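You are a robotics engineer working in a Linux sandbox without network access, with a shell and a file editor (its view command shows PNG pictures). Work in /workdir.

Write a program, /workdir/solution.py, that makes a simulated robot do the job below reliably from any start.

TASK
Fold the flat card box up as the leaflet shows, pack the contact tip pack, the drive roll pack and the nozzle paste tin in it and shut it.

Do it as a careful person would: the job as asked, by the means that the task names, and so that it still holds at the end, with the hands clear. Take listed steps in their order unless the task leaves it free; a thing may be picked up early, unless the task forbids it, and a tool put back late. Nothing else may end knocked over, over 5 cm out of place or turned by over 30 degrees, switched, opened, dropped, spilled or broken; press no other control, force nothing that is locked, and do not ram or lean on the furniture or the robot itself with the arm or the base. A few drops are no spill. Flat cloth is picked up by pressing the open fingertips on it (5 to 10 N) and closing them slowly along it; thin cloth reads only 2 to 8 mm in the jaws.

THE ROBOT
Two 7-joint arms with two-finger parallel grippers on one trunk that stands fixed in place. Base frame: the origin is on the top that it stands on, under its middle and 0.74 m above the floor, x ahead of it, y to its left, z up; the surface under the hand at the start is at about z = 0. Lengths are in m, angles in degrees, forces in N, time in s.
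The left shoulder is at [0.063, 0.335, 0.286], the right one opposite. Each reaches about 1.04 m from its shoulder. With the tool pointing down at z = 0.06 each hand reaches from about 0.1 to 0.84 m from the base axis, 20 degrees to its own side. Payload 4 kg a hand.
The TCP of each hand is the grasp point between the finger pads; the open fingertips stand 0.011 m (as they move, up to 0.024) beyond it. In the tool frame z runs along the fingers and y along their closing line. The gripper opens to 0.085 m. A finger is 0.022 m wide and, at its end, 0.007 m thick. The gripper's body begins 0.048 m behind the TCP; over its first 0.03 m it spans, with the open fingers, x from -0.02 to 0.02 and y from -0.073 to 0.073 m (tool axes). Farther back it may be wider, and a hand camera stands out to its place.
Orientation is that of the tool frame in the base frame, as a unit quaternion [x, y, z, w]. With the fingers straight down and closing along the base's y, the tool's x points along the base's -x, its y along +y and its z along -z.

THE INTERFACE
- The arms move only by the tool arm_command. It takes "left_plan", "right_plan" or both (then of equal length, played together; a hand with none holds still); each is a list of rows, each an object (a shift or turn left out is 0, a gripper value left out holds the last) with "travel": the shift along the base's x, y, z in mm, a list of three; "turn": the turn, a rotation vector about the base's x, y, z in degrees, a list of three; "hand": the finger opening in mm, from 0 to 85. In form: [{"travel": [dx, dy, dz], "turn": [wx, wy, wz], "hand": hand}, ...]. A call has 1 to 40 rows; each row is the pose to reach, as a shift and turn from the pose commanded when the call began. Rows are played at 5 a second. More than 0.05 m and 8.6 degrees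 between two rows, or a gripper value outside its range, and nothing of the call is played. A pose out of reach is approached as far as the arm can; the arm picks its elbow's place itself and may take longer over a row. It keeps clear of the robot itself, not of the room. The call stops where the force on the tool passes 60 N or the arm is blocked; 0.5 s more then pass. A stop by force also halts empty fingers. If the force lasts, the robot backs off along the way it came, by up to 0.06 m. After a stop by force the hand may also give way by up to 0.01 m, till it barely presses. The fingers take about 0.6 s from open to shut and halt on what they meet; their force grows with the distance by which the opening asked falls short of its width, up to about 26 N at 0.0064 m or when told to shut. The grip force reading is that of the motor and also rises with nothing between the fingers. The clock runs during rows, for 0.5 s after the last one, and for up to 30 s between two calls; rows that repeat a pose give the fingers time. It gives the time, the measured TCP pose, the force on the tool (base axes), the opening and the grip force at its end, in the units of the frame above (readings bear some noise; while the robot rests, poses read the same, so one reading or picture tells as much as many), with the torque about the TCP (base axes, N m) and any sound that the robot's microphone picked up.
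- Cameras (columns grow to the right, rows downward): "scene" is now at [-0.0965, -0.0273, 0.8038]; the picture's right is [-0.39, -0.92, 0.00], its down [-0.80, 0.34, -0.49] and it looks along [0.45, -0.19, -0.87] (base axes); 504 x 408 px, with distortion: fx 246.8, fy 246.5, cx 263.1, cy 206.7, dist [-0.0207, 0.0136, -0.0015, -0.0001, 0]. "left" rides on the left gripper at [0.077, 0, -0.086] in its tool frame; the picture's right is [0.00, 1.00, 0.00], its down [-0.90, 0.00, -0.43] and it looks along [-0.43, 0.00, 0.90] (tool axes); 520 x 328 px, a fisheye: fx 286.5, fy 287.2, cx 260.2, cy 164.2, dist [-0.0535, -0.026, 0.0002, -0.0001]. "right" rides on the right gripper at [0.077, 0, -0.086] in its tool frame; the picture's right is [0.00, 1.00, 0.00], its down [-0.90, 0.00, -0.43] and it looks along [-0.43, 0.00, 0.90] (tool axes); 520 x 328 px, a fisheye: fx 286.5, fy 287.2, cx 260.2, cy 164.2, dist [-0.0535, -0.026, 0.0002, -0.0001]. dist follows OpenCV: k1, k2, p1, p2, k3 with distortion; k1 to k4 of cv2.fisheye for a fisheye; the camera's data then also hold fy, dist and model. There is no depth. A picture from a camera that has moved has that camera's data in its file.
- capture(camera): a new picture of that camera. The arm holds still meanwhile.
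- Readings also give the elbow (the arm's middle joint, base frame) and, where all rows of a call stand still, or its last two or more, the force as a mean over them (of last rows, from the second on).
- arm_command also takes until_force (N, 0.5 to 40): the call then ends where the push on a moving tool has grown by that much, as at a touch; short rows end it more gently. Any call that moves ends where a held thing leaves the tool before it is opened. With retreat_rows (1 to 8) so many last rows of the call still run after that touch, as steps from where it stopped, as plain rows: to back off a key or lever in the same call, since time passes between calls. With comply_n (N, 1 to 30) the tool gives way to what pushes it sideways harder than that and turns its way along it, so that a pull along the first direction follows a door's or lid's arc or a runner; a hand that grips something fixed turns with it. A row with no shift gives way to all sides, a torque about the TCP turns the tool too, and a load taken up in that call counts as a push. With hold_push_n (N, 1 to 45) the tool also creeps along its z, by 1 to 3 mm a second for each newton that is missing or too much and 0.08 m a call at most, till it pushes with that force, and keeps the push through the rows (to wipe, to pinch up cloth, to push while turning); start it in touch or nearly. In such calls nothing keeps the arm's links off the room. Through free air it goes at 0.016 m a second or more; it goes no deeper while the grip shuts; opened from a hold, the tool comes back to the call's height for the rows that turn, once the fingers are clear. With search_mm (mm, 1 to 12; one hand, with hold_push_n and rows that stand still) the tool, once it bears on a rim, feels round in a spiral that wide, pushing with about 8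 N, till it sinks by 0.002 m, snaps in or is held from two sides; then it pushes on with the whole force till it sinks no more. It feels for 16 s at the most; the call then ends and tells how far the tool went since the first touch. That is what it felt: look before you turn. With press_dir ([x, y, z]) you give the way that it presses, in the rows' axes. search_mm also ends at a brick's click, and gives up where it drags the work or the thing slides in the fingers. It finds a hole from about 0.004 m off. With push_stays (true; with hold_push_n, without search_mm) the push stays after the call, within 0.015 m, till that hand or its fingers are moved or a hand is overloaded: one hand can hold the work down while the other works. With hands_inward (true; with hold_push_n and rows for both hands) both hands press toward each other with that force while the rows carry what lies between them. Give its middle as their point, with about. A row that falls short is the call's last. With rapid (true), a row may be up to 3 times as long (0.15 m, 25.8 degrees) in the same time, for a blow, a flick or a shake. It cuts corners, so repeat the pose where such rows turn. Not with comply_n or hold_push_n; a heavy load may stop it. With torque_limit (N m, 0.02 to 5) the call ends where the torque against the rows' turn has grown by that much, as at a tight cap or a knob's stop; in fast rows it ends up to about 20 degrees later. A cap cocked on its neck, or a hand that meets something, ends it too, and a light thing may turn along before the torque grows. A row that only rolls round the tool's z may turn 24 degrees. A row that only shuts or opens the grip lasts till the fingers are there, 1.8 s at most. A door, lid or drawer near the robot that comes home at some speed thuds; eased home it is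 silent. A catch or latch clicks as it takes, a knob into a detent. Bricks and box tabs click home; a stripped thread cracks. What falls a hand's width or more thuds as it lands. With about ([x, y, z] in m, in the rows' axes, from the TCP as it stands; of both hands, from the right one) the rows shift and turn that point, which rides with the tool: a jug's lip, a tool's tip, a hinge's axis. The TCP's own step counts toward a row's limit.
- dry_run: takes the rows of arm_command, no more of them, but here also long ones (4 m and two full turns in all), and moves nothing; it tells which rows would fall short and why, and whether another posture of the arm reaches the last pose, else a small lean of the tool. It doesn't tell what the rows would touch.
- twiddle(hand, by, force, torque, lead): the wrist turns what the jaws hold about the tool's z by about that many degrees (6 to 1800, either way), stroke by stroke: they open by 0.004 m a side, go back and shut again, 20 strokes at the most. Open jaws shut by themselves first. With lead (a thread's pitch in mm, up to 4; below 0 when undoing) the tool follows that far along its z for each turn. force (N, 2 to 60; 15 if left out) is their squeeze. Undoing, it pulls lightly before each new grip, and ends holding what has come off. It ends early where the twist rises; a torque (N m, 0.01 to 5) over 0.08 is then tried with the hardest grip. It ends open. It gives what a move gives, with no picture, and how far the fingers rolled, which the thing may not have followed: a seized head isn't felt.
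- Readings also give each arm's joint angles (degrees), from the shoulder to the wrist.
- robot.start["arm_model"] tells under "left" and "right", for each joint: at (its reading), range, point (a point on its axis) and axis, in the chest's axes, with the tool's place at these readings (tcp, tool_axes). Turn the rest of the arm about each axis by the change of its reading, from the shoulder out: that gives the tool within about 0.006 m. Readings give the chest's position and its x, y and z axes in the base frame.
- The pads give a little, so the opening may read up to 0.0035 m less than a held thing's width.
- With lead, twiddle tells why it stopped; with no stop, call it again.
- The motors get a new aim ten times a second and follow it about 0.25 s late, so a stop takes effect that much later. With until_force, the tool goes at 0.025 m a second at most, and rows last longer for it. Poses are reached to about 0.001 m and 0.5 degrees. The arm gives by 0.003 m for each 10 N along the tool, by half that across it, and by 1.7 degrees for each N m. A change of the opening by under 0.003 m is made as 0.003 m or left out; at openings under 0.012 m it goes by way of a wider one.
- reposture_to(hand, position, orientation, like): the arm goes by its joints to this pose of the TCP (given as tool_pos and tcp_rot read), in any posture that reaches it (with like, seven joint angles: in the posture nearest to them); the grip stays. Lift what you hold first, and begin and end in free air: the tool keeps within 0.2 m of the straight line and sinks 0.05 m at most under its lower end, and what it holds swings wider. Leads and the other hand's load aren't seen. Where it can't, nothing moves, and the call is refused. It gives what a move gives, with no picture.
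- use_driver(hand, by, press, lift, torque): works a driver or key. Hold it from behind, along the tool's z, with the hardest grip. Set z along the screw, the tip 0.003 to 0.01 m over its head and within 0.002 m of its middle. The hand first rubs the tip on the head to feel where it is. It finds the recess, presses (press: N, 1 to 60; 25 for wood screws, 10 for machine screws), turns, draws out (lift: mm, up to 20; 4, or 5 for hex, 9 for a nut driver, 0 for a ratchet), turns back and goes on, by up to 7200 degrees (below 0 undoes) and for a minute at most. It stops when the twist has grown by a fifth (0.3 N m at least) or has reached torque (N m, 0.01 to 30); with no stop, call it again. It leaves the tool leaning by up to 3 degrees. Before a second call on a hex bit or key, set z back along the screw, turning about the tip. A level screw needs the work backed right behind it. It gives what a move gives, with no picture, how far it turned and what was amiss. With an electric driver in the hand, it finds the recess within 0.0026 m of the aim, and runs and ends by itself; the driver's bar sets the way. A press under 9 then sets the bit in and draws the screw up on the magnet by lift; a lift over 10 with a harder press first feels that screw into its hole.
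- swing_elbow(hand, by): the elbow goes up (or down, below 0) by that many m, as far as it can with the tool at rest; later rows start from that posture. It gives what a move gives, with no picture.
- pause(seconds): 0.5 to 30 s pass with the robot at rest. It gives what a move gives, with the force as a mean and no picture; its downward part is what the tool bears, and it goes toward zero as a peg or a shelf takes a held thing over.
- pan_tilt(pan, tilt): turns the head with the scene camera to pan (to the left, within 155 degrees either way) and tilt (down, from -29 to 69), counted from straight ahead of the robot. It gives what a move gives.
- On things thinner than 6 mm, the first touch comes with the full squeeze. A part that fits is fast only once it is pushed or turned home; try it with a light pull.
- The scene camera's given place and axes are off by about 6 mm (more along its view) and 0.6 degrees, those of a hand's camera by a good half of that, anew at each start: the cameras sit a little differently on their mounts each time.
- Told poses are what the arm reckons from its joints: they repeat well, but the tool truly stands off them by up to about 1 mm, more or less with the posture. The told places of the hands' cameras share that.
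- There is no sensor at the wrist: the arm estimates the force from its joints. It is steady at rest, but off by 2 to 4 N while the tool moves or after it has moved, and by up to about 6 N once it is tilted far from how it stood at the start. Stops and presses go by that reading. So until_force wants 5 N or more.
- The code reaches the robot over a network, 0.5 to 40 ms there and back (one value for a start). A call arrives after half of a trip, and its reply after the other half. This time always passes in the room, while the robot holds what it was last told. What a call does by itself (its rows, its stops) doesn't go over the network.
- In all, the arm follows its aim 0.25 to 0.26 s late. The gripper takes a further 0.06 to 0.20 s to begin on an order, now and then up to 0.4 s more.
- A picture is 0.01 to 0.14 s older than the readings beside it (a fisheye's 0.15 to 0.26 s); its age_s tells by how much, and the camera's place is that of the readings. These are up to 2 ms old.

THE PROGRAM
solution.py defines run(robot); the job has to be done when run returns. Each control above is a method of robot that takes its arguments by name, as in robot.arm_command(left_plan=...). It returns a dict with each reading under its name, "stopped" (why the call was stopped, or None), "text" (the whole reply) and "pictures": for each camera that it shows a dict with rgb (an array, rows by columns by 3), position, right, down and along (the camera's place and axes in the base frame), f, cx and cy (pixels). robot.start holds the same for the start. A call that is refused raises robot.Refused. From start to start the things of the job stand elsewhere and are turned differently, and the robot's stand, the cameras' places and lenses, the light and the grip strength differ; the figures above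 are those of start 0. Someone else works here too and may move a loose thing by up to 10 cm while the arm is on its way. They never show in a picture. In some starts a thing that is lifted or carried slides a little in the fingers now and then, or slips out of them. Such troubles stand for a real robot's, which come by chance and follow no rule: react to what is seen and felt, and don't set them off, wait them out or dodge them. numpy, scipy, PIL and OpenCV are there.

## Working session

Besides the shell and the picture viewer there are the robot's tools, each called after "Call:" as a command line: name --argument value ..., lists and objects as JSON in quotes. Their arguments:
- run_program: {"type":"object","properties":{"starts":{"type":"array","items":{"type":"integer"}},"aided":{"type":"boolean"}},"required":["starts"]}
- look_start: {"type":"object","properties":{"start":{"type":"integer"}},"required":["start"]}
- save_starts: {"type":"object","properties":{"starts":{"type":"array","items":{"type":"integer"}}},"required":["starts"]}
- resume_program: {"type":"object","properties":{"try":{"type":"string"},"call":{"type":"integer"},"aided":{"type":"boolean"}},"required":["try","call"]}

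Start 0 reads:
clock: 0.0
left_tool_pos: [0.5437, -0.0027, 0.3312]
left_tcp_rot: [0.0, 1.0, 0.0, 0.0]
left_contact_force: [0.0, 0.0, 0.0]
left_torque: [0.0, 0.0, 0.0]
left_gripper_width: 0.0852
left_finger_force: 0.0
left_joint angles: [32.6, 40.9, -4.9, 42.6, 3.2, 96.6, 144.0]
left_elbow: [0.295, 0.1862, 0.604]
right_tool_pos: [0.4127, -0.5541, 0.2851]
right_tcp_rot: [0.0, 1.0, 0.0, 0.0]
right_contact_force: [0.0, 0.0, 0.0]
right_torque: [0.0, 0.0, 0.0]
right_gripper_width: 0.0852
right_finger_force: 0.0
right_joint angles: [-10.7, 17.1, 29.4, 92.0, -8.7, 73.1, -138.4]
right_elbow: [0.1841, -0.3599, 0.687]
chest position: [0.0001, 0.0001, 0.2858]
chest axes: [[1.0, 0.0002, 0.0], [-0.0002, 1.0, 0.0], [0.0, 0.0, 1.0]]
head pan, tilt: [-23.2, 60.4]
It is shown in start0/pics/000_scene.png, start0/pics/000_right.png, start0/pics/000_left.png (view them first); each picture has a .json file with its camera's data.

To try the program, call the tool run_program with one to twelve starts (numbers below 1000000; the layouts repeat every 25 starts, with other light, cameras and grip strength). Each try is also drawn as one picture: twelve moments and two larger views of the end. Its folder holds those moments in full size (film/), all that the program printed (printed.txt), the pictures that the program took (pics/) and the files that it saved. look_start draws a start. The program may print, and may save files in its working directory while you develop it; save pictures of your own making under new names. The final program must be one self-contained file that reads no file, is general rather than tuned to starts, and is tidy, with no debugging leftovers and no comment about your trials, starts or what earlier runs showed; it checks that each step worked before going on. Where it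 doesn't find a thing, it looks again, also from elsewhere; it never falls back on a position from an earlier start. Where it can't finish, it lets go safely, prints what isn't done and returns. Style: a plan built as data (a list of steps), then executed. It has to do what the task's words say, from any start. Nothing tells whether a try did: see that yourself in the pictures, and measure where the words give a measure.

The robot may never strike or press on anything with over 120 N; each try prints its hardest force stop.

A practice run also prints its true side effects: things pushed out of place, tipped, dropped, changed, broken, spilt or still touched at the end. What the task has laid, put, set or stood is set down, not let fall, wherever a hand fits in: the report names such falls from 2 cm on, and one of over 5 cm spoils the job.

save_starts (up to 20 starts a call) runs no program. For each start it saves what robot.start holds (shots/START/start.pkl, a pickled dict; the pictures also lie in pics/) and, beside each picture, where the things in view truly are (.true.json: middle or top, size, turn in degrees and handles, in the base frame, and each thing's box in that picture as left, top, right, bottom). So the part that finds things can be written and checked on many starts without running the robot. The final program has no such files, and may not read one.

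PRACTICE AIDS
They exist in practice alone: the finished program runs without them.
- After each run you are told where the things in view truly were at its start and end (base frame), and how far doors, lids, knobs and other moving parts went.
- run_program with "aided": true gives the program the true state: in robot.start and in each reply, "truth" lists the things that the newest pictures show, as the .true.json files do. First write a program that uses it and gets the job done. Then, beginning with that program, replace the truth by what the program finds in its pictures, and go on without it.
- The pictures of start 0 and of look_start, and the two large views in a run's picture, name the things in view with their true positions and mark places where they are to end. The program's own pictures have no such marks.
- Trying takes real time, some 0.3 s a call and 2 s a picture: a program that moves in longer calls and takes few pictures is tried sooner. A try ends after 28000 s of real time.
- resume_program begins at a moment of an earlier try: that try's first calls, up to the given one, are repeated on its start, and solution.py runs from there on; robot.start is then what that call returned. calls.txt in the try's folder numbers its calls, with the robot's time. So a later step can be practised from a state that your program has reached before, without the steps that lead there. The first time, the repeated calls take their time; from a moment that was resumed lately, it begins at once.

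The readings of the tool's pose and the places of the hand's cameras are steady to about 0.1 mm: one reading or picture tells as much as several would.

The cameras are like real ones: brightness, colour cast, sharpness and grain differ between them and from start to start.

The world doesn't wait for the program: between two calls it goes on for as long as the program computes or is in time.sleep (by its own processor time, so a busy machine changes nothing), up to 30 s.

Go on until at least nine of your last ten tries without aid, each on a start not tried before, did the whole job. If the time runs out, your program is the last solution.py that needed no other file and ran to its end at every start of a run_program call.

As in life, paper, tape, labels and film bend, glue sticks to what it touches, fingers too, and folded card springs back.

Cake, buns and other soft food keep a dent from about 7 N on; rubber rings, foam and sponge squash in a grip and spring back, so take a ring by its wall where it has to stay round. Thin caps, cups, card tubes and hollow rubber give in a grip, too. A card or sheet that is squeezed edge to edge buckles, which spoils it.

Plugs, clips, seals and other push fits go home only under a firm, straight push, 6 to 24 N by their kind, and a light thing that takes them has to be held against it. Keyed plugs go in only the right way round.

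```bash
cd /workdir; ls -laR . | head -50; for f in start0/pics/*.json; do echo $f; cat $f; echo; done; nproc; free -g; python3 --version; pip list 2>/dev/null
```

```text
.:
total 16
drwxr-xr-x  4 agent agent 4096 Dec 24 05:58 .
drwxr-xr-x 22 root  root  4096 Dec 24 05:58 ..
drwxr-xr-x  2 agent agent 4096 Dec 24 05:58 pics
drwxr-xr-x  3 agent agent 4096 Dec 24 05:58 start0

./pics:
total 8
drwxr-xr-x 2 agent agent 4096 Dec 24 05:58 .
drwxr-xr-x 4 agent agent 4096 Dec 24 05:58 ..

./start0:
total 12
drwxr-xr-x 3 agent agent 4096 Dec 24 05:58 .
drwxr-xr-x 4 agent agent 4096 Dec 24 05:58 ..
drwxr-xr-x 2 agent agent 4096 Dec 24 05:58 pics

./start0/pics:
total 760
drwxr-xr-x 2 agent agent   4096 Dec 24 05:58 .
drwxr-xr-x 3 agent agent   4096 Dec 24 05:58 ..
-rw-r--r-- 1 agent agent    269 Jan  1  1970 000_left.json
-rw-r--r-- 1 agent agent 213650 Jan  1  1970 000_left.png
-rw-r--r-- 1 agent agent    273 Jan  1  1970 000_right.json
-rw-r--r-- 1 agent agent 275766 Jan  1  1970 000_right.png
-rw-r--r-- 1 agent agent    280 Jan  1  1970 000_scene.json
-rw-r--r-- 1 agent agent 261707 Jan  1  1970 000_scene.png
start0/pics/000_left.json
{"position": [0.4669, -0.0024, 0.4178], "right": [0.0, 1.0, -0.0008], "down": [0.9023, 0.0003, 0.4312], "along": [0.4312, -0.0007, -0.9023], "f": 286.5, "cx": 260.2, "cy": 164.2, "fy": 287.2, "dist": [-0.0535, -0.026, 0.0002, -0.0001], "model": "fisheye", "age_s": 0.2}
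start0/pics/000_right.json
{"position": [0.3357, -0.5542, 0.3726], "right": [-0.0002, 1.0, -0.001], "down": [0.9026, 0.0007, 0.4305], "along": [0.4305, -0.0008, -0.9026], "f": 286.5, "cx": 260.2, "cy": 164.2, "fy": 287.2, "dist": [-0.0535, -0.026, 0.0002, -0.0001], "model": "fisheye", "age_s": 0.21}
start0/pics/000_scene.json
{"position": [-0.0965, -0.0273, 0.8038], "right": [-0.3938, -0.9192, 0.0], "down": [-0.7992, 0.3425, -0.4939], "along": [0.454, -0.1945, -0.8695], "f": 246.8, "cx": 263.1, "cy": 206.7, "fy": 246.5, "dist": [-0.0207, 0.0136, -0.0015, -0.0001, 0], "model": "radial", "age_s": 0.028}
2
               total        used        free      shared  buff/cache   available
Mem:               3           0           3           0           0           3
Swap:              0           0           0
Python 3.13.15
```

View /workdir/start0/pics/000_scene.png

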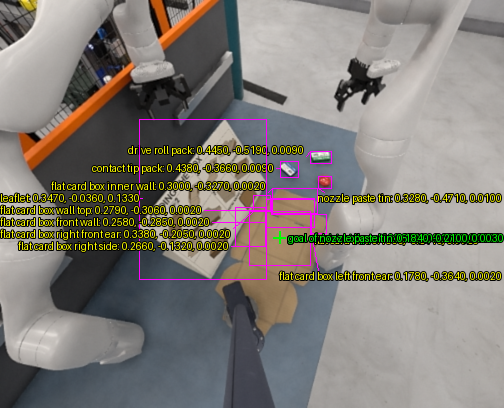

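View /workdir/start0/pics/000_right.png

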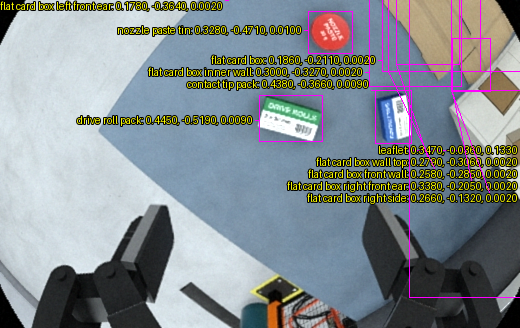

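View /workdir/start0/pics/000_left.png

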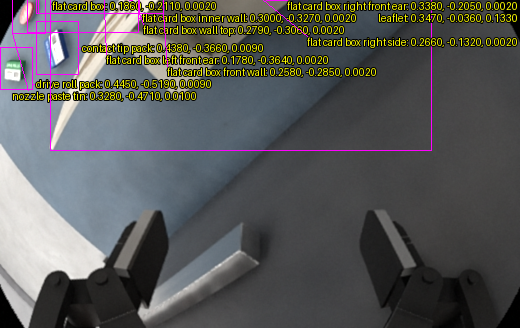

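Call:
save_starts --starts '[0,1,2,3,4,5,6,7,8,9,10,11,12]'

```text
shots/0: start.pkl, pics/000_scene.true.json, pics/000_right.true.json, pics/000_left.true.json
shots/1: start.pkl, pics/000_scene.true.json, pics/000_right.true.json, pics/000_left.true.json
shots/2: start.pkl, pics/000_scene.true.json, pics/000_right.true.json, pics/000_left.true.json
shots/3: start.pkl, pics/000_scene.true.json, pics/000_right.true.json, pics/000_left.true.json
shots/4: start.pkl, pics/000_scene.true.json, pics/000_right.true.json, pics/000_left.true.json
shots/5: start.pkl, pics/000_scene.true.json, pics/000_right.true.json, pics/000_left.true.json
shots/6: start.pkl, pics/000_scene.true.json, pics/000_right.true.json, pics/000_left.true.json
shots/7: start.pkl, pics/000_scene.true.json, pics/000_right.true.json, pics/000_left.true.json
shots/8: start.pkl, pics/000_scene.true.json, pics/000_right.true.json, pics/000_left.true.json
shots/9: start.pkl, pics/000_scene.true.json, pics/000_right.true.json, pics/000_left.true.json
shots/10: start.pkl, pics/000_scene.true.json, pics/000_right.true.json, pics/000_left.true.json
shots/11: start.pkl, pics/000_scene.true.json, pics/000_right.true.json, pics/000_left.true.json
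shots/12: start.pkl, pics/000_scene.true.json, pics/000_right.true.json, pics/000_left.true.json
```

Call:
look_start --start 1

```text
clock: 0.0
left_tool_pos: [0.3826, 0.4969, 0.3076]
left_tcp_rot: [0.0, 1.0, 0.001, 0.001]
left_contact_force: [0.0, 0.0, 0.0]
left_torque: [0.0, 0.0, 0.0]
left_gripper_width: 0.0852
left_finger_force: 0.2
left_joint angles: [1.2, 8.5, 33.7, 98.5, -4.9, 74.4, -146.5]
left_elbow: [0.126, 0.3349, 0.701]
right_tool_pos: [0.3711, 0.062, 0.284]
right_tcp_rot: [0.0, 1.0, 0.001, 0.0]
right_contact_force: [0.0, 0.0, 0.0]
right_torque: [0.0, 0.0, 0.0]
right_gripper_width: 0.0852
right_finger_force: 0.0
right_joint angles: [52.5, 27.2, 1.8, 74.9, -0.8, 77.8, 129.3]
right_elbow: [0.1821, -0.18, 0.6601]
chest position: [-0.0001, 0.0001, 0.2858]
chest axes: [[1.0, 0.0, 0.0], [0.0, 1.0, 0.0], [0.0, 0.0, 1.0]]
head pan, tilt: [38.3, 67.9]
pictures: runs/002_start1/pics/000_scene.png, runs/002_start1/pics/000_right.png, runs/002_start1/pics/000_left.png
```

View /workdir/runs/002_start1/pics/000_scene.png

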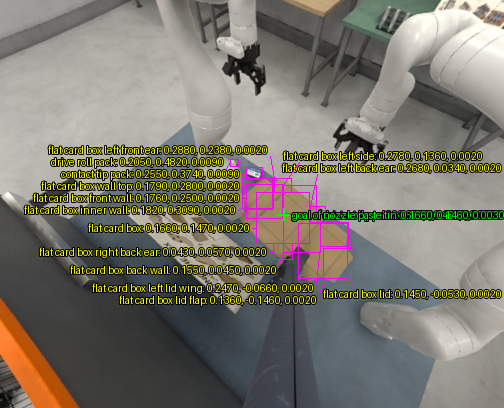

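```bash
cd /workdir; ls -R shots/0 runs; cat shots/0/pics/000_scene.true.json; python3 -c "
import pickle
d=pickle.load(open('shots/0/start.pkl','rb'))
for k,v in d.items():
    if k=='pictures':
        for c,p in v.items(): print(c,{a:(b if a!='rgb' else b.shape) for a,b in p.items()})
    else: print(k,v)
"
```

```text
runs:
002_start1

runs/002_start1:
pics

runs/002_start1/pics:
000_left.json
000_left.png
000_right.json
000_right.png
000_scene.json
000_scene.png

shots/0:
pics
start.pkl

shots/0/pics:
000_left.json
000_left.png
000_left.true.json
000_right.json
000_right.png
000_right.true.json
000_scene.json
000_scene.png
000_scene.true.json
{"time_s": 0.0, "things": [{"name": "flat card box", "centre": [0.186, -0.211, 0.002], "size": [0.173, 0.153, 0.003], "yaw": 45.0, "tilt": 0, "foot_top_z": [0.0, 0.003], "box": [249, 211, 310, 265]}, {"name": "contact tip pack", "centre": [0.438, -0.366, 0.009], "size": [0.062, 0.042, 0.018], "yaw": -162.0, "tilt": 0, "foot_top_z": [0.0, 0.018], "box": [280, 161, 298, 177]}, {"name": "flat card box inside", "top": [0.184, -0.21, 0.003], "size": [0.146, 0.116], "yaw": 45.0}, {"name": "drive roll pack", "centre": [0.445, -0.519, 0.009], "size": [0.075, 0.04, 0.018], "yaw": 74.0, "tilt": 0, "foot_top_z": [0.0, 0.018], "box": [310, 151, 331, 163]}, {"name": "nozzle paste tin", "centre": [0.328, -0.471, 0.01], "size": [0.05, 0.05, 0.019], "yaw": 32.0, "tilt": 0, "foot_top_z": [0.0, 0.019], "box": [318, 176, 331, 188]}, {"name": "leaflet", "centre": [0.347, -0.036, 0.133], "size": [0.42, 0.193, 0.265], "yaw": -48.0, "tilt": 0, "foot_top_z": [0.0, 0.265], "box": [139, 119, 266, 279]}, {"name": "flat card box inner wall", "centre": [0.3, -0.327, 0.002], "handles": [[0.313, -0.34, 0.002]], "moves": "turns", "axis": [-0.71, -0.7, 0.0],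 "pivot": [0.282, -0.308, 0.002], "now": -0.0, "shut_open": [90.0, 0.0], "box": [272, 188, 317, 213]}, {"name": "flat card box wall top", "centre": [0.279, -0.306, 0.002], "moves": "turns", "axis": [-0.71, -0.7, 0.0], "pivot": [0.277, -0.303, 0.002], "now": -0.0, "shut_open": [90.0, 0.0], "box": [271, 198, 314, 214]}, {"name": "flat card box left front ear", "centre": [0.178, -0.364, 0.002], "handles": [[0.201, -0.373, 0.002]], "moves": "turns", "axis": [-0.71, -0.7, 0.0], "pivot": [0.156, -0.344, 0.002], "now": -0.0, "shut_open": [90.0, 0.0], "box": [311, 214, 326, 233]}, {"name": "flat card box front wall", "centre": [0.258, -0.285, 0.002], "moves": "turns", "axis": [-0.71, -0.7, 0.0], "pivot": [0.239, -0.266, 0.002], "now": -0.0, "shut_open": [90.0, 0.0], "box": [266, 199, 314, 227]}, {"name": "flat card box right front ear", "centre": [0.338, -0.205, 0.002], "handles": [[0.351, -0.224, 0.002]], "moves": "turns", "axis": [-0.71, -0.7, 0.0], "pivot": [0.318, -0.183, 0.002], "now": -0.0, "shut_open": [90.0, 0.0], "box": [253, 195, 270, 211]}, {"name": "flat card box right side", "centre": [0.266, -0.132, 0.002], "moves": "turns", "axis": [0.7, -0.71, 0.0], "pivot": [0.247, -0.151, 0.002], "now": -0.0, "shut_open": [90.0, 0.0], "box": [235, 207, 265, 246]}]}stopped None
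text clock: 0.0
left_tool_pos: [0.5437, -0.0027, 0.3312]
left_tcp_rot: [0.0, 1.0, 0.0, 0.0]
left_contact_force: [0.0, 0.0, 0.0]
left_torque: [0.0, 0.0, 0.0]
left_gripper_width: 0.0852
left_finger_force: 0.0
left_joint angles: [32.6, 40.9, -4.9, 42.6, 3.2, 96.6, 144.0]
left_elbow: [0.295, 0.1862, 0.604]
right_tool_pos: [0.4127, -0.5541, 0.2851]
right_tcp_rot: [0.0, 1.0, 0.0, 0.0]
right_contact_force: [0.0, 0.0, 0.0]
right_torque: [0.0, 0.0, 0.0]
right_gripper_width: 0.0852
right_finger_force: 0.0
right_joint angles: [-10.7, 17.1, 29.4, 92.0, -8.7, 73.1, -138.4]
right_elbow: [0.1841, -0.3599, 0.687]
chest position: [0.0001, 0.0001, 0.2858]
chest axes: [[1.0, 0.0002, 0.0], [-0.0002, 1.0, 0.0], [0.0, 0.0, 1.0]]
head pan, tilt: [-23.2, 60.4]
clock 0.0
left_tool_pos [0.5437, -0.0027, 0.3312]
left_tcp_rot [0.0, 1.0, 0.0, 0.0]
left_contact_force [0.0, 0.0, 0.0]
left_torque [0.0, 0.0, 0.0]
left_gripper_width 0.0852
left_finger_force 0.0
left_joint angles [32.6, 40.9, -4.9, 42.6, 3.2, 96.6, 144.0]
left_elbow [0.295, 0.1862, 0.604]
right_tool_pos [0.4127, -0.5541, 0.2851]
right_tcp_rot [0.0, 1.0, 0.0, 0.0]
right_contact_force [0.0, 0.0, 0.0]
right_torque [0.0, 0.0, 0.0]
right_gripper_width 0.0852
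right_finger_force 0.0
right_joint angles [-10.7, 17.1, 29.4, 92.0, -8.7, 73.1, -138.4]
right_elbow [0.1841, -0.3599, 0.687]
chest position [0.0001, 0.0001, 0.2858]
chest axes [[1.0, 0.0002, 0.0], [-0.0002, 1.0, 0.0], [0.0, 0.0, 1.0]]
head pan, tilt [-23.2, 60.4]
scene {'position': array([-0.0965, -0.0273,  0.8038]), 'right': array([-0.3938, -0.9192,  0.    ]), 'down': array([-0.7992,  0.3425, -0.4939]), 'along': array([ 0.454 , -0.1945, -0.8695]), 'f': 246.8, 'cx': 263.1, 'cy': 206.7, 'fy': 246.5, 'dist': array([-0.0207,  0.0136, -0.0015, -0.0001,  0.    ]), 'model': 'radial', 'age_s': 0.028, 'rgb': (408, 504, 3)}
right {'position': array([ 0.3357, -0.5542,  0.3726]), 'right': array([-2.e-04,  1.e+00, -1.e-03]), 'down': array([9.026e-01, 7.000e-04, 4.305e-01]), 'along': array([ 4.305e-01, -8.000e-04, -9.026e-01]), 'f': 286.5, 'cx': 260.2, 'cy': 164.2, 'fy': 287.2, 'dist': array([-0.0535, -0.026 ,  0.0002, -0.0001]), 'model': 'fisheye', 'age_s': 0.21, 'rgb': (328, 520, 3)}
left {'position': array([ 0.4669, -0.0024,  0.4178]), 'right': array([ 0.e+00,  1.e+00, -8.e-04]), 'down': array([9.023e-01, 3.000e-04, 4.312e-01]), 'along': array([ 4.312e-01, -7.000e-04, -9.023e-01]), 'f': 286.5, 'cx': 260.2, 'cy': 164.2, 'fy': 287.2, 'dist': array([-0.0535, -0.026 ,  0.0002, -0.0001]), 'model': 'fisheye', 'age_s': 0.2, 'rgb': (328, 520, 3)}
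arm_model {'left': {'at': [32.64, 40.92, -4.89, 42.56, 3.24, 96.6, 144.03], 'range': [[-175.0, 175.0], [-126.0, 126.0], [-175.0, 175.0], [2.0, 145.0], [-175.0, 175.0], [-117.0, 117.0], [-175.0, 175.0]], 'point': [[0.06, 0.33, -0.1283], [0.0629, 0.3345, 0.0], [0.1824, 0.2656, 0.159], [0.2946, 0.1861, 0.3183], [0.4584, 0.0594, 0.3427], [0.5435, -0.0025, 0.3549], [0.5435, -0.0027, 0.1875]], 'axis': [[0.0, 0.0, -1.0], [0.5394, 0.8421, 0.0], [0.5515, -0.3533, 0.7557], [0.5916, 0.8043, -0.0558], [0.804, -0.5834, 0.1152], [0.5873, 0.8094, 0.0003], [0.0005, 0.0, -1.0]], 'slides': [False, False, False, False, False, False, False], 'tcp': [0.5435, -0.0027, 0.0454], 'tool_axes': [[-1.0, 0.0, -0.0005], [0.0, 1.0, 0.0], [0.0005, 0.0, -1.0]]}, 'right': {'at': [-10.74, 17.14, 29.37, 92.04, -8.65, 73.12, -138.44], 'range': [[-175.0, 175.0], [-126.0, 126.0], [-175.0, 175.0], [2.0, 145.0], [-175.0, 175.0], [-117.0, 117.0], [-175.0, 175.0]], 'point': [[0.06, -0.33, -0.1283], [0.059, -0.3353, 0.0], [0.1187, -0.3531, 0.2011], [0.1836, -0.3597, 0.4012], [0.3368, -0.4871, 0.3397], [0.4128, -0.5542, 0.3089], [0.4128, -0.5541, 0.1415]], 'axis': [[0.0, 0.0, 1.0], [0.1863, 0.9825, 0.0], [-0.2895, 0.0549, -0.9556], [0.6229, 0.7689, -0.1445], [-0.716, 0.6347, 0.2906], [0.6632, 0.7484, -0.0006], [0.0006, 0.0003, 1.0]], 'slides': [False, False, False, False, False, False, False], 'tcp': [0.4127, -0.5542, -0.0006], 'tool_axes': [[-1.0, -0.0003, 0.0006], [-0.0003, 1.0, -0.0003], [-0.0006, -0.0003, -1.0]]}}
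```

```bash
cd /workdir; python3 -c "
from PIL import Image
ims=[Image.open(f'shots/{i}/pics/000_scene.png') for i in range(12)]
W=Image.new('RGB',(504*4,408*3))
for i,im in enumerate(ims): W.paste(im,(504*(i%4),408*(i//4)))
W.save('pics/sheet.png')
"
python3 - <<'E'
import json
for i in range(13):
    seen={}
    for c in ['scene','left','right']:
        for t in json.load(open(f'/workdir/shots/{i}/pics/000_{c}.true.json'))['things']:
            seen[t['name']]=t
    print('---',i)
    for n,t in seen.items():
        if i==1 or 'size' in t: print(n,{k:v for k,v in t.items() if k not in('name','box')})
E
```

```text
--- 0
flat card box {'centre': [0.186, -0.211, 0.002], 'size': [0.173, 0.153, 0.003], 'yaw': 45.0, 'tilt': 0, 'foot_top_z': [0.0, 0.003]}
contact tip pack {'centre': [0.438, -0.366, 0.009], 'size': [0.062, 0.042, 0.018], 'yaw': -162.0, 'tilt': 0, 'foot_top_z': [0.0, 0.018]}
flat card box inside {'top': [0.184, -0.21, 0.003], 'size': [0.146, 0.116], 'yaw': 45.0}
drive roll pack {'centre': [0.445, -0.519, 0.009], 'size': [0.075, 0.04, 0.018], 'yaw': 74.0, 'tilt': 0, 'foot_top_z': [0.0, 0.018]}
nozzle paste tin {'centre': [0.328, -0.471, 0.01], 'size': [0.05, 0.05, 0.019], 'yaw': 32.0, 'tilt': 0, 'foot_top_z': [0.0, 0.019]}
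leaflet {'centre': [0.347, -0.036, 0.133], 'size': [0.42, 0.193, 0.265], 'yaw': -48.0, 'tilt': 0, 'foot_top_z': [0.0, 0.265]}
--- 1
flat card box {'centre': [0.166, 0.147, 0.002], 'size': [0.173, 0.153, 0.003], 'yaw': 174.0, 'tilt': 0, 'foot_top_z': [0.0, 0.003]}
contact tip pack {'centre': [0.255, 0.374, 0.009], 'size': [0.062, 0.042, 0.018], 'yaw': -73.0, 'tilt': 0, 'foot_top_z': [0.0, 0.018]}
flat card box inside {'top': [0.166, 0.146, 0.003], 'size': [0.146, 0.116], 'yaw': 174.0}
drive roll pack {'centre': [0.205, 0.482, 0.009], 'size': [0.075, 0.04, 0.018], 'yaw': -174.0, 'tilt': 0, 'foot_top_z': [0.0, 0.018]}
nozzle paste tin {'centre': [0.211, 0.615, 0.01], 'size': [0.05, 0.05, 0.019], 'yaw': 180.0, 'tilt': 0, 'foot_top_z': [0.0, 0.019]}
flat card box left back ear {'centre': [0.268, 0.034, 0.002], 'handles': [[0.255, 0.013, 0.002]], 'moves': 'turns', 'axis': [-0.99, 0.1, 0.0], 'pivot': [0.271, 0.063, 0.002], 'now': 0.0, 'shut_open': [90.0, 0.0]}
flat card box left side {'centre': [0.278, 0.136, 0.002], 'moves': 'turns', 'axis': [-0.1, -0.99, 0.0], 'pivot': [0.252, 0.139, 0.002], 'now': -0.0, 'shut_open': [90.0, 0.0]}
flat card box left lid wing {'centre': [0.247, -0.066, 0.002], 'handles': [[0.262, -0.08, 0.002]], 'moves': 'turns', 'axis': [-0.1, -0.99, 0.0], 'pivot': [0.227, -0.061, 0.002], 'now': 0.0, 'shut_open': [90.0, 0.0]}
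flat card box left front ear {'centre': [0.288, 0.238, 0.002], 'handles': [[0.28, 0.262, 0.002]], 'moves': 'turns', 'axis': [0.99, -0.1, 0.0], 'pivot': [0.286, 0.209, 0.002], 'now': -0.0, 'shut_open': [90.0, 0.0]}
flat card box back wall {'centre': [0.155, 0.045, 0.002], 'moves': 'turns', 'axis': [-0.99, 0.1, 0.0], 'pivot': [0.158, 0.071, 0.002], 'now': -0.0, 'shut_open': [90.0, 0.0]}
flat card box lid {'centre': [0.145, -0.053, 0.002], 'moves': 'turns', 'axis': [-0.99, 0.1, 0.0], 'pivot': [0.153, 0.019, 0.002], 'now': 0.0, 'shut_open': [90.0, 0.0]}
flat card box front wall {'centre': [0.176, 0.25, 0.002], 'moves': 'turns', 'axis': [0.99, -0.1, 0.0], 'pivot': [0.173, 0.224, 0.002], 'now': -0.0, 'shut_open': [90.0, 0.0]}
flat card box wall top {'centre': [0.179, 0.28, 0.002], 'moves': 'turns', 'axis': [0.99, -0.1, 0.0], 'pivot': [0.179, 0.276, 0.002], 'now': -0.0, 'shut_open': [90.0, 0.0]}
flat card box inner wall {'centre': [0.182, 0.309, 0.002], 'handles': [[0.184, 0.327, 0.002]], 'moves': 'turns', 'axis': [0.99, -0.1, 0.0], 'pivot': [0.179, 0.283, 0.002], 'now': -0.0, 'shut_open': [90.0, 0.0]}
flat card box lid flap {'centre': [0.136, -0.146, 0.002], 'handles': [[0.134, -0.161, 0.002]], 'moves': 'turns', 'axis': [-0.99, 0.1, 0.0], 'pivot': [0.138, -0.124, 0.002], 'now': 0.0, 'shut_open': [90.0, 0.0]}
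flat card box right back ear {'centre': [0.043, 0.057, 0.002], 'handles': [[0.045, 0.034, 0.002]], 'moves': 'turns', 'axis': [-0.99, 0.1, 0.0], 'pivot': [0.045, 0.086, 0.002], 'now': 0.0, 'shut_open': [90.0, 0.0]}
--- 2
flat card box {'centre': [0.279, -0.358, 0.002], 'size': [0.173, 0.153, 0.003], 'yaw': 55.0, 'tilt': 0, 'foot_top_z': [0.0, 0.003]}
contact tip pack {'centre': [0.396, -0.56, 0.009], 'size': [0.062, 0.042, 0.018], 'yaw': -160.0, 'tilt': 0, 'foot_top_z': [0.0, 0.018]}
flat card box inside {'top': [0.277, -0.357, 0.003], 'size': [0.146, 0.116], 'yaw': 55.0}
drive roll pack {'centre': [0.522, -0.445, 0.009], 'size': [0.075, 0.04, 0.018], 'yaw': 44.0, 'tilt': 0, 'foot_top_z': [0.0, 0.018]}
nozzle paste tin {'centre': [0.575, -0.619, 0.01], 'size': [0.05, 0.05, 0.019], 'yaw': 76.0, 'tilt': 0, 'foot_top_z': [0.0, 0.019]}
leaflet {'centre': [0.506, -0.158, 0.133], 'size': [0.42, 0.193, 0.265], 'yaw': -36.0, 'tilt': 0, 'foot_top_z': [0.0, 0.265]}
--- 3
flat card box {'centre': [0.212, -0.255, 0.002], 'size': [0.173, 0.153, 0.003], 'yaw': 54.0, 'tilt': 0, 'foot_top_z': [0.0, 0.003]}
contact tip pack {'centre': [0.249, -0.542, 0.009], 'size': [0.062, 0.042, 0.018], 'yaw': 168.0, 'tilt': 0, 'foot_top_z': [0.0, 0.018]}
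flat card box inside {'top': [0.211, -0.254, 0.003], 'size': [0.146, 0.116], 'yaw': 54.0}
drive roll pack {'centre': [0.441, -0.374, 0.009], 'size': [0.075, 0.04, 0.018], 'yaw': 118.0, 'tilt': 0, 'foot_top_z': [0.0, 0.018]}
nozzle paste tin {'centre': [0.384, -0.522, 0.01], 'size': [0.05, 0.05, 0.019], 'yaw': 131.0, 'tilt': 0, 'foot_top_z': [0.0, 0.019]}
leaflet {'centre': [0.496, -0.1, 0.133], 'size': [0.42, 0.193, 0.265], 'yaw': -51.0, 'tilt': 0, 'foot_top_z': [0.0, 0.265]}
--- 4
flat card box {'centre': [0.312, -0.304, 0.002], 'size': [0.173, 0.153, 0.003], 'yaw': 65.0, 'tilt': 0, 'foot_top_z': [0.0, 0.003]}
contact tip pack {'centre': [0.554, -0.432, 0.009], 'size': [0.062, 0.042, 0.018], 'yaw': -88.0, 'tilt': 0, 'foot_top_z': [0.0, 0.018]}
flat card box inside {'top': [0.31, -0.303, 0.003], 'size': [0.146, 0.116], 'yaw': 65.0}
drive roll pack {'centre': [0.451, -0.591, 0.009], 'size': [0.075, 0.04, 0.018], 'yaw': 137.0, 'tilt': 0, 'foot_top_z': [0.0, 0.018]}
nozzle paste tin {'centre': [0.393, -0.641, 0.01], 'size': [0.05, 0.05, 0.019], 'yaw': 107.0, 'tilt': 0, 'foot_top_z': [0.0, 0.019]}
leaflet {'centre': [0.486, -0.093, 0.133], 'size': [0.42, 0.193, 0.265], 'yaw': -48.0, 'tilt': 0, 'foot_top_z': [0.0, 0.265]}
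--- 5
flat card box {'centre': [0.274, -0.418, 0.002], 'size': [0.173, 0.153, 0.003], 'yaw': 53.0, 'tilt': 0, 'foot_top_z': [0.0, 0.003]}
contact tip pack {'centre': [0.557, -0.499, 0.009], 'size': [0.062, 0.042, 0.018], 'yaw': -125.0, 'tilt': 0, 'foot_top_z': [0.0, 0.018]}
flat card box inside {'top': [0.273, -0.417, 0.003], 'size': [0.146, 0.116], 'yaw': 53.0}
drive roll pack {'centre': [0.468, -0.67, 0.009], 'size': [0.075, 0.04, 0.018], 'yaw': 155.0, 'tilt': 0, 'foot_top_z': [0.0, 0.018]}
nozzle paste tin {'centre': [0.389, -0.617, 0.01], 'size': [0.05, 0.05, 0.019], 'yaw': 118.0, 'tilt': 0, 'foot_top_z': [0.0, 0.019]}
leaflet {'centre': [0.468, -0.148, 0.133], 'size': [0.42, 0.193, 0.265], 'yaw': -54.0, 'tilt': 0, 'foot_top_z': [0.0, 0.265]}
--- 6
flat card box {'centre': [0.294, -0.431, 0.002], 'size': [0.173, 0.153, 0.003], 'yaw': 17.0, 'tilt': 0, 'foot_top_z': [0.0, 0.003]}
contact tip pack {'centre': [0.444, -0.634, 0.009], 'size': [0.062, 0.042, 0.018], 'yaw': -123.0, 'tilt': 0, 'foot_top_z': [0.0, 0.018]}
flat card box inside {'top': [0.294, -0.43, 0.003], 'size': [0.146, 0.116], 'yaw': 17.0}
drive roll pack {'centre': [0.516, -0.5, 0.009], 'size': [0.075, 0.04, 0.018], 'yaw': -87.0, 'tilt': 0, 'foot_top_z': [0.0, 0.018]}
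nozzle paste tin {'centre': [0.558, -0.682, 0.01], 'size': [0.05, 0.05, 0.019], 'yaw': -128.0, 'tilt': 0, 'foot_top_z': [0.0, 0.019]}
leaflet {'centre': [0.455, -0.09, 0.133], 'size': [0.42, 0.193, 0.265], 'yaw': -63.0, 'tilt': 0, 'foot_top_z': [0.0, 0.265]}
--- 7
flat card box {'centre': [0.283, -0.417, 0.002], 'size': [0.173, 0.153, 0.003], 'yaw': 28.0, 'tilt': 0, 'foot_top_z': [0.0, 0.003]}
contact tip pack {'centre': [0.497, -0.547, 0.009], 'size': [0.062, 0.042, 0.018], 'yaw': -136.0, 'tilt': 0, 'foot_top_z': [0.0, 0.018]}
flat card box inside {'top': [0.282, -0.416, 0.003], 'size': [0.146, 0.116], 'yaw': 28.0}
drive roll pack {'centre': [0.608, -0.633, 0.009], 'size': [0.075, 0.04, 0.018], 'yaw': 99.0, 'tilt': 0, 'foot_top_z': [0.0, 0.018]}
nozzle paste tin {'centre': [0.424, -0.653, 0.01], 'size': [0.05, 0.05, 0.019], 'yaw': -11.0, 'tilt': 0, 'foot_top_z': [0.0, 0.019]}
leaflet {'centre': [0.538, -0.102, 0.133], 'size': [0.42, 0.193, 0.265], 'yaw': -32.0, 'tilt': 0, 'foot_top_z': [0.0, 0.265]}
--- 8
flat card box {'centre': [0.285, -0.347, 0.002], 'size': [0.173, 0.153, 0.003], 'yaw': 68.0, 'tilt': 0, 'foot_top_z': [0.0, 0.003]}
contact tip pack {'centre': [0.452, -0.555, 0.009], 'size': [0.062, 0.042, 0.018], 'yaw': 114.0, 'tilt': 0, 'foot_top_z': [0.0, 0.018]}
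flat card box inside {'top': [0.284, -0.347, 0.003], 'size': [0.146, 0.116], 'yaw': 68.0}
drive roll pack {'centre': [0.418, -0.672, 0.009], 'size': [0.075, 0.04, 0.018], 'yaw': -45.0, 'tilt': 0, 'foot_top_z': [0.0, 0.018]}
nozzle paste tin {'centre': [0.558, -0.475, 0.01], 'size': [0.05, 0.05, 0.019], 'yaw': -59.0, 'tilt': 0, 'foot_top_z': [0.0, 0.019]}
leaflet {'centre': [0.501, -0.138, 0.133], 'size': [0.42, 0.193, 0.265], 'yaw': -47.0, 'tilt': 0, 'foot_top_z': [0.0, 0.265]}
--- 9
flat card box {'centre': [0.184, -0.057, 0.002], 'size': [0.173, 0.153, 0.003], 'yaw': -174.0, 'tilt': 0, 'foot_top_z': [0.0, 0.003]}
contact tip pack {'centre': [0.215, 0.224, 0.009], 'size': [0.062, 0.042, 0.018], 'yaw': -176.0, 'tilt': 0, 'foot_top_z': [0.0, 0.018]}
flat card box inside {'top': [0.184, -0.059, 0.003], 'size': [0.146, 0.116], 'yaw': -174.0}
drive roll pack {'centre': [0.036, 0.155, 0.009], 'size': [0.075, 0.04, 0.018], 'yaw': 165.0, 'tilt': 0, 'foot_top_z': [0.0, 0.018]}
nozzle paste tin {'centre': [0.269, 0.147, 0.01], 'size': [0.05, 0.05, 0.019], 'yaw': -27.0, 'tilt': 0, 'foot_top_z': [0.0, 0.019]}
--- 10
flat card box {'centre': [0.27, -0.39, 0.002], 'size': [0.173, 0.153, 0.003], 'yaw': 70.0, 'tilt': 0, 'foot_top_z': [0.0, 0.003]}
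contact tip pack {'centre': [0.36, -0.639, 0.009], 'size': [0.062, 0.042, 0.018], 'yaw': 122.0, 'tilt': 0, 'foot_top_z': [0.0, 0.018]}
flat card box inside {'top': [0.269, -0.389, 0.003], 'size': [0.146, 0.116], 'yaw': 70.0}
drive roll pack {'centre': [0.469, -0.545, 0.009], 'size': [0.075, 0.04, 0.018], 'yaw': -60.0, 'tilt': 0, 'foot_top_z': [0.0, 0.018]}
nozzle paste tin {'centre': [0.459, -0.68, 0.01], 'size': [0.05, 0.05, 0.019], 'yaw': -27.0, 'tilt': 0, 'foot_top_z': [0.0, 0.019]}
leaflet {'centre': [0.546, -0.211, 0.133], 'size': [0.42, 0.193, 0.265], 'yaw': -66.0, 'tilt': 0, 'foot_top_z': [0.0, 0.265]}
--- 11
flat card box {'centre': [0.273, -0.413, 0.002], 'size': [0.173, 0.153, 0.003], 'yaw': 19.0, 'tilt': 0, 'foot_top_z': [0.0, 0.003]}
contact tip pack {'centre': [0.491, -0.542, 0.009], 'size': [0.062, 0.042, 0.018], 'yaw': -123.0, 'tilt': 0, 'foot_top_z': [0.0, 0.018]}
flat card box inside {'top': [0.272, -0.411, 0.003], 'size': [0.146, 0.116], 'yaw': 19.0}
drive roll pack {'centre': [0.427, -0.637, 0.009], 'size': [0.075, 0.04, 0.018], 'yaw': -52.0, 'tilt': 0, 'foot_top_z': [0.0, 0.018]}
nozzle paste tin {'centre': [0.578, -0.592, 0.01], 'size': [0.05, 0.05, 0.019], 'yaw': -117.0, 'tilt': 0, 'foot_top_z': [0.0, 0.019]}
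leaflet {'centre': [0.52, -0.192, 0.133], 'size': [0.42, 0.193, 0.265], 'yaw': -45.0, 'tilt': 0, 'foot_top_z': [0.0, 0.265]}
--- 12
flat card box {'centre': [0.281, -0.35, 0.002], 'size': [0.173, 0.153, 0.003], 'yaw': 39.0, 'tilt': 0, 'foot_top_z': [0.0, 0.003]}
contact tip pack {'centre': [0.43, -0.714, 0.009], 'size': [0.062, 0.042, 0.018], 'yaw': -146.0, 'tilt': 0, 'foot_top_z': [0.0, 0.018]}
flat card box inside {'top': [0.28, -0.348, 0.003], 'size': [0.146, 0.116], 'yaw': 39.0}
drive roll pack {'centre': [0.392, -0.583, 0.009], 'size': [0.075, 0.04, 0.018], 'yaw': -179.0, 'tilt': 0, 'foot_top_z': [0.0, 0.018]}
nozzle paste tin {'centre': [0.612, -0.626, 0.01], 'size': [0.05, 0.05, 0.019], 'yaw': -98.0, 'tilt': 0, 'foot_top_z': [0.0, 0.019]}
leaflet {'centre': [0.491, -0.063, 0.133], 'size': [0.42, 0.193, 0.265], 'yaw': -47.0, 'tilt': 0, 'foot_top_z': [0.0, 0.265]}
```

View /workdir/pics/sheet.png

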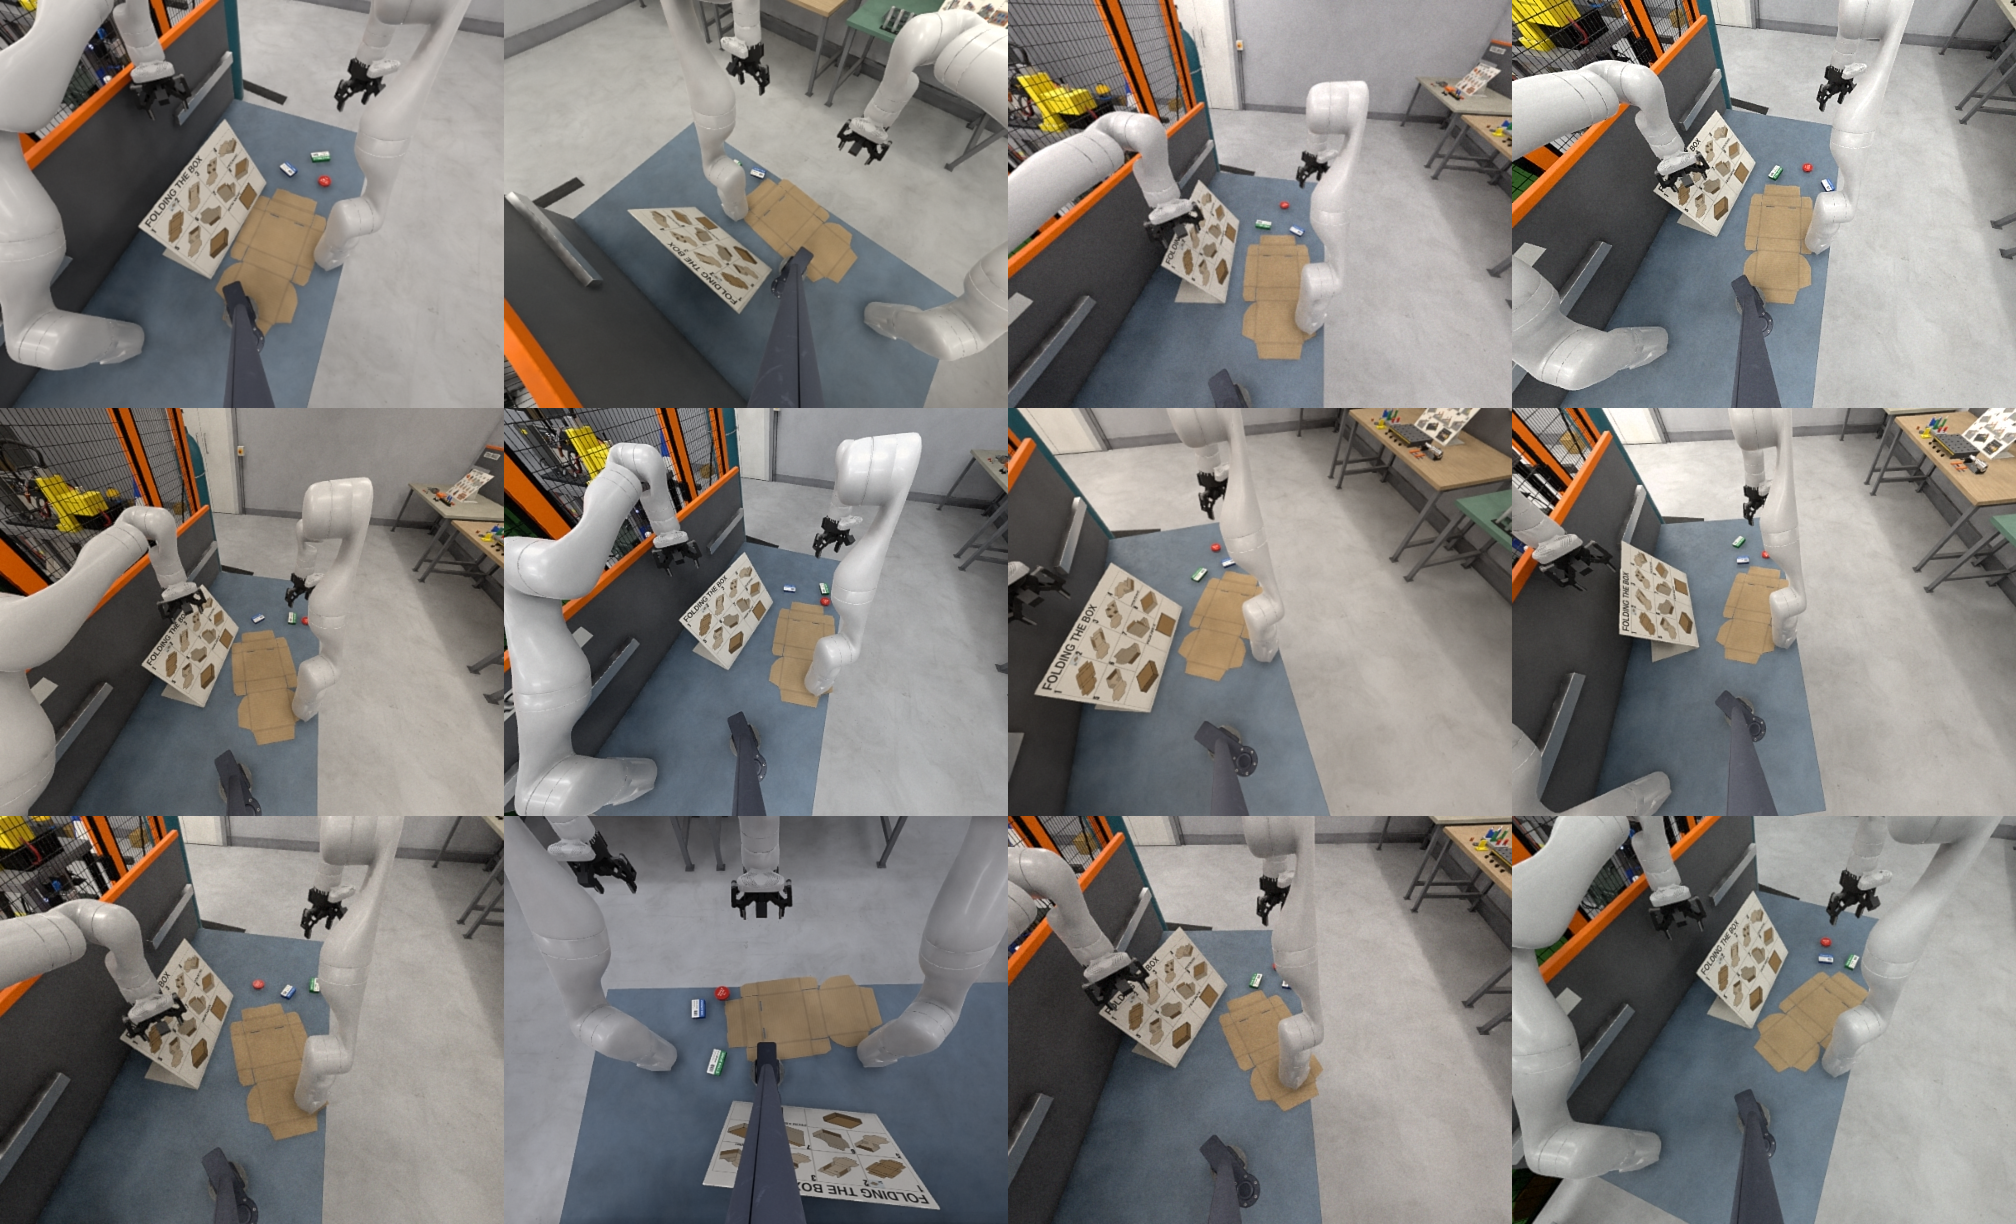

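Call:
save_starts --starts '[13,14,15,16,17,18,19,20,21,22,23,24]'

```text
shots/13: start.pkl, pics/000_scene.true.json, pics/000_right.true.json, pics/000_left.true.json
shots/14: start.pkl, pics/000_scene.true.json, pics/000_right.true.json, pics/000_left.true.json
shots/15: start.pkl, pics/000_scene.true.json, pics/000_right.true.json, pics/000_left.true.json
shots/16: start.pkl, pics/000_scene.true.json, pics/000_right.true.json, pics/000_left.true.json
shots/17: start.pkl, pics/000_scene.true.json, pics/000_right.true.json, pics/000_left.true.json
shots/18: start.pkl, pics/000_scene.true.json, pics/000_right.true.json, pics/000_left.true.json
shots/19: start.pkl, pics/000_scene.true.json, pics/000_right.true.json, pics/000_left.true.json
shots/20: start.pkl, pics/000_scene.true.json, pics/000_right.true.json, pics/000_left.true.json
shots/21: start.pkl, pics/000_scene.true.json, pics/000_right.true.json, pics/000_left.true.json
shots/22: start.pkl, pics/000_scene.true.json, pics/000_right.true.json, pics/000_left.true.json
shots/23: start.pkl, pics/000_scene.true.json, pics/000_right.true.json, pics/000_left.true.json
shots/24: start.pkl, pics/000_scene.true.json, pics/000_right.true.json, pics/000_left.true.json
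```

```bash
cd /workdir; python3 -c "
from PIL import Image
ims=[Image.open(f'shots/{i}/pics/000_scene.png') for i in range(13,25)]
W=Image.new('RGB',(504*4,408*3))
for i,im in enumerate(ims): W.paste(im,(504*(i%4),408*(i//4)))
W.save('pics/sheet.png')
"
python3 - <<'E'
import json,pickle
for i in range(25):
    seen={}
    for c in ['scene','left','right']:
        for t in json.load(open(f'/workdir/shots/{i}/pics/000_{c}.true.json'))['things']:
            seen[t['name']]=t
    d=pickle.load(open(f'/workdir/shots/{i}/start.pkl','rb'))
    s=f'{i:2d} '
    for n in ['flat card box','leaflet','contact tip pack','drive roll pack','nozzle paste tin']:
        t=seen.get(n)
        s+= (f"{n[:4]} {t['centre'][0]:6.3f} {t['centre'][1]:6.3f} {t['yaw']:5.0f} | " if t else ' '*27)
    print(s, d['left_tool_pos'], d['right_tool_pos'], d['chest position'][2])
E
```

```text
 0 flat  0.186 -0.211    45 | leaf  0.347 -0.036   -48 | cont  0.438 -0.366  -162 | driv  0.445 -0.519    74 | nozz  0.328 -0.471    32 |  [0.5437, -0.0027, 0.3312] [0.4127, -0.5541, 0.2851] 0.2858
 1 flat  0.166  0.147   174 |                            cont  0.255  0.374   -73 | driv  0.205  0.482  -174 | nozz  0.211  0.615   180 |  [0.3826, 0.4969, 0.3076] [0.3711, 0.062, 0.284] 0.2858
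 2 flat  0.279 -0.358    55 | leaf  0.506 -0.158   -36 | cont  0.396 -0.560  -160 | driv  0.522 -0.445    44 | nozz  0.575 -0.619    76 |  [0.369, -0.0715, 0.341] [0.4013, -0.6056, 0.2854] 0.2857
 3 flat  0.212 -0.255    54 | leaf  0.496 -0.100   -51 | cont  0.249 -0.542   168 | driv  0.441 -0.374   118 | nozz  0.384 -0.522   131 |  [0.3759, -0.0117, 0.2666] [0.425, -0.6209, 0.2925] 0.2858
 4 flat  0.312 -0.304    65 | leaf  0.486 -0.093   -48 | cont  0.554 -0.432   -88 | driv  0.451 -0.591   137 | nozz  0.393 -0.641   107 |  [0.4519, -0.0859, 0.3229] [0.3682, -0.5298, 0.2325] 0.2858
 5 flat  0.274 -0.418    53 | leaf  0.468 -0.148   -54 | cont  0.557 -0.499  -125 | driv  0.468 -0.670   155 | nozz  0.389 -0.617   118 |  [0.5428, -0.0197, 0.34] [0.4111, -0.5539, 0.3236] 0.2856
 6 flat  0.294 -0.431    17 | leaf  0.455 -0.090   -63 | cont  0.444 -0.634  -123 | driv  0.516 -0.500   -87 | nozz  0.558 -0.682  -128 |  [0.5415, -0.0431, 0.3143] [0.422, -0.6227, 0.303] 0.2858
 7 flat  0.283 -0.417    28 | leaf  0.538 -0.102   -32 | cont  0.497 -0.547  -136 | driv  0.608 -0.633    99 | nozz  0.424 -0.653   -11 |  [0.5431, -0.0162, 0.3374] [0.4284, -0.6183, 0.2532] 0.2858
 8 flat  0.285 -0.347    68 | leaf  0.501 -0.138   -47 | cont  0.452 -0.555   114 | driv  0.418 -0.672   -45 | nozz  0.558 -0.475   -59 |  [0.3731, -0.0489, 0.2519] [0.4181, -0.6255, 0.2992] 0.2858
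 9 flat  0.184 -0.057  -174 |                            cont  0.215  0.224  -176 | driv  0.036  0.155   165 | nozz  0.269  0.147   -27 |  [0.4888, 0.4132, 0.2416] [0.3761, 0.0054, 0.2586] 0.286
10 flat  0.270 -0.390    70 | leaf  0.546 -0.211   -66 | cont  0.360 -0.639   122 | driv  0.469 -0.545   -60 | nozz  0.459 -0.680   -27 |  [0.4522, -0.0835, 0.3102] [0.4274, -0.6201, 0.3087] 0.2859
11 flat  0.273 -0.413    19 | leaf  0.520 -0.192   -45 | cont  0.491 -0.542  -123 | driv  0.427 -0.637   -52 | nozz  0.578 -0.592  -117 |  [0.5433, -0.0185, 0.3059] [0.3897, -0.4912, 0.3111] 0.2859
12 flat  0.281 -0.350    39 | leaf  0.491 -0.063   -47 | cont  0.430 -0.714  -146 | driv  0.392 -0.583  -179 | nozz  0.612 -0.626   -98 |  [0.543, -0.0025, 0.3067] [0.4569, -0.5617, 0.249] 0.2859
13 flat  0.085 -0.167  -177 |                            cont  0.155  0.272   142 | driv  0.246  0.243   -83 | nozz  0.131  0.107  -119 |  [0.5025, 0.4599, 0.2348] [0.3759, 0.0175, 0.257] 0.2859
14 flat  0.301 -0.362    66 | leaf  0.561 -0.154   -33 | cont  0.337 -0.615    99 | driv  0.418 -0.551    99 | nozz  0.485 -0.642  -180 |  [0.5433, -0.0006, 0.2808] [0.4079, -0.5935, 0.3303] 0.2857
15 flat  0.293 -0.336    67 | leaf  0.516 -0.125   -53 | cont  0.390 -0.644  -110 | driv  0.484 -0.592   177 | nozz  0.279 -0.549   110 |  [0.3756, -0.0093, 0.268] [0.4561, -0.5023, 0.2803] 0.2858
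16 flat  0.120 -0.170  -163 |                            cont  0.213  0.136  -141 | driv  0.135  0.139   -85 | nozz  0.174  0.324   -31 |  [0.4696, 0.2732, 0.3101] [0.4345, -0.15, 0.3209] 0.2858
17 flat  0.172 -0.170   162 |                            cont  0.203  0.308    42 | driv  0.208  0.163  -157 | nozz  0.037  0.095  -129 |  [0.454, 0.4324, 0.2765] [0.3763, -0.0245, 0.3367] 0.2858
18 flat  0.095 -0.137  -179 |                            cont  0.225  0.176    38 | driv  0.099  0.143   174 | nozz  0.004  0.205   -13 |  [0.45, 0.5987, 0.2733] [0.3727, 0.0509, 0.2724] 0.2858
19 flat  0.280 -0.384    74 | leaf  0.505 -0.148   -35 | cont  0.565 -0.532     9 | driv  0.435 -0.594   133 | nozz  0.570 -0.669  -154 |  [0.3755, -0.0128, 0.2688] [0.4099, -0.5253, 0.312] 0.286
20 flat  0.150  0.168   171 |                            cont  0.253  0.497    29 | driv  0.145  0.636  -132 | nozz  0.168  0.452    74 |  [0.0621, 0.6769, 0.3302] [0.3768, 0.0034, 0.2857] 0.2859
21 flat  0.286 -0.297    32 | leaf  0.461 -0.061   -56 | cont  0.618 -0.590   107 | driv  0.428 -0.588    65 | nozz  0.453 -0.678  -154 |  [0.3746, -0.0344, 0.2456] [0.3952, -0.5904, 0.3067] 0.2859
22 flat  0.285 -0.459    31 | leaf  0.517 -0.232   -56 | cont  0.592 -0.578  -149 | driv  0.480 -0.703    59 | nozz  0.465 -0.544  -100 |  [0.3737, -0.0446, 0.2689] [0.4191, -0.4867, 0.3063] 0.2857
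23 flat  0.285 -0.389    67 | leaf  0.430 -0.158   -42 | cont  0.421 -0.580   138 | driv  0.578 -0.458    43 | nozz  0.558 -0.653    24 |  [0.3743, -0.0357, 0.259] [0.3986, -0.4848, 0.3293] 0.2857
24 flat  0.255 -0.331    54 | leaf  0.450 -0.132   -49 | cont  0.461 -0.638   -64 | driv  0.421 -0.558  -140 | nozz  0.551 -0.564   108 |  [0.3694, -0.073, 0.3231] [0.4483, -0.4898, 0.2447] 0.2857
```

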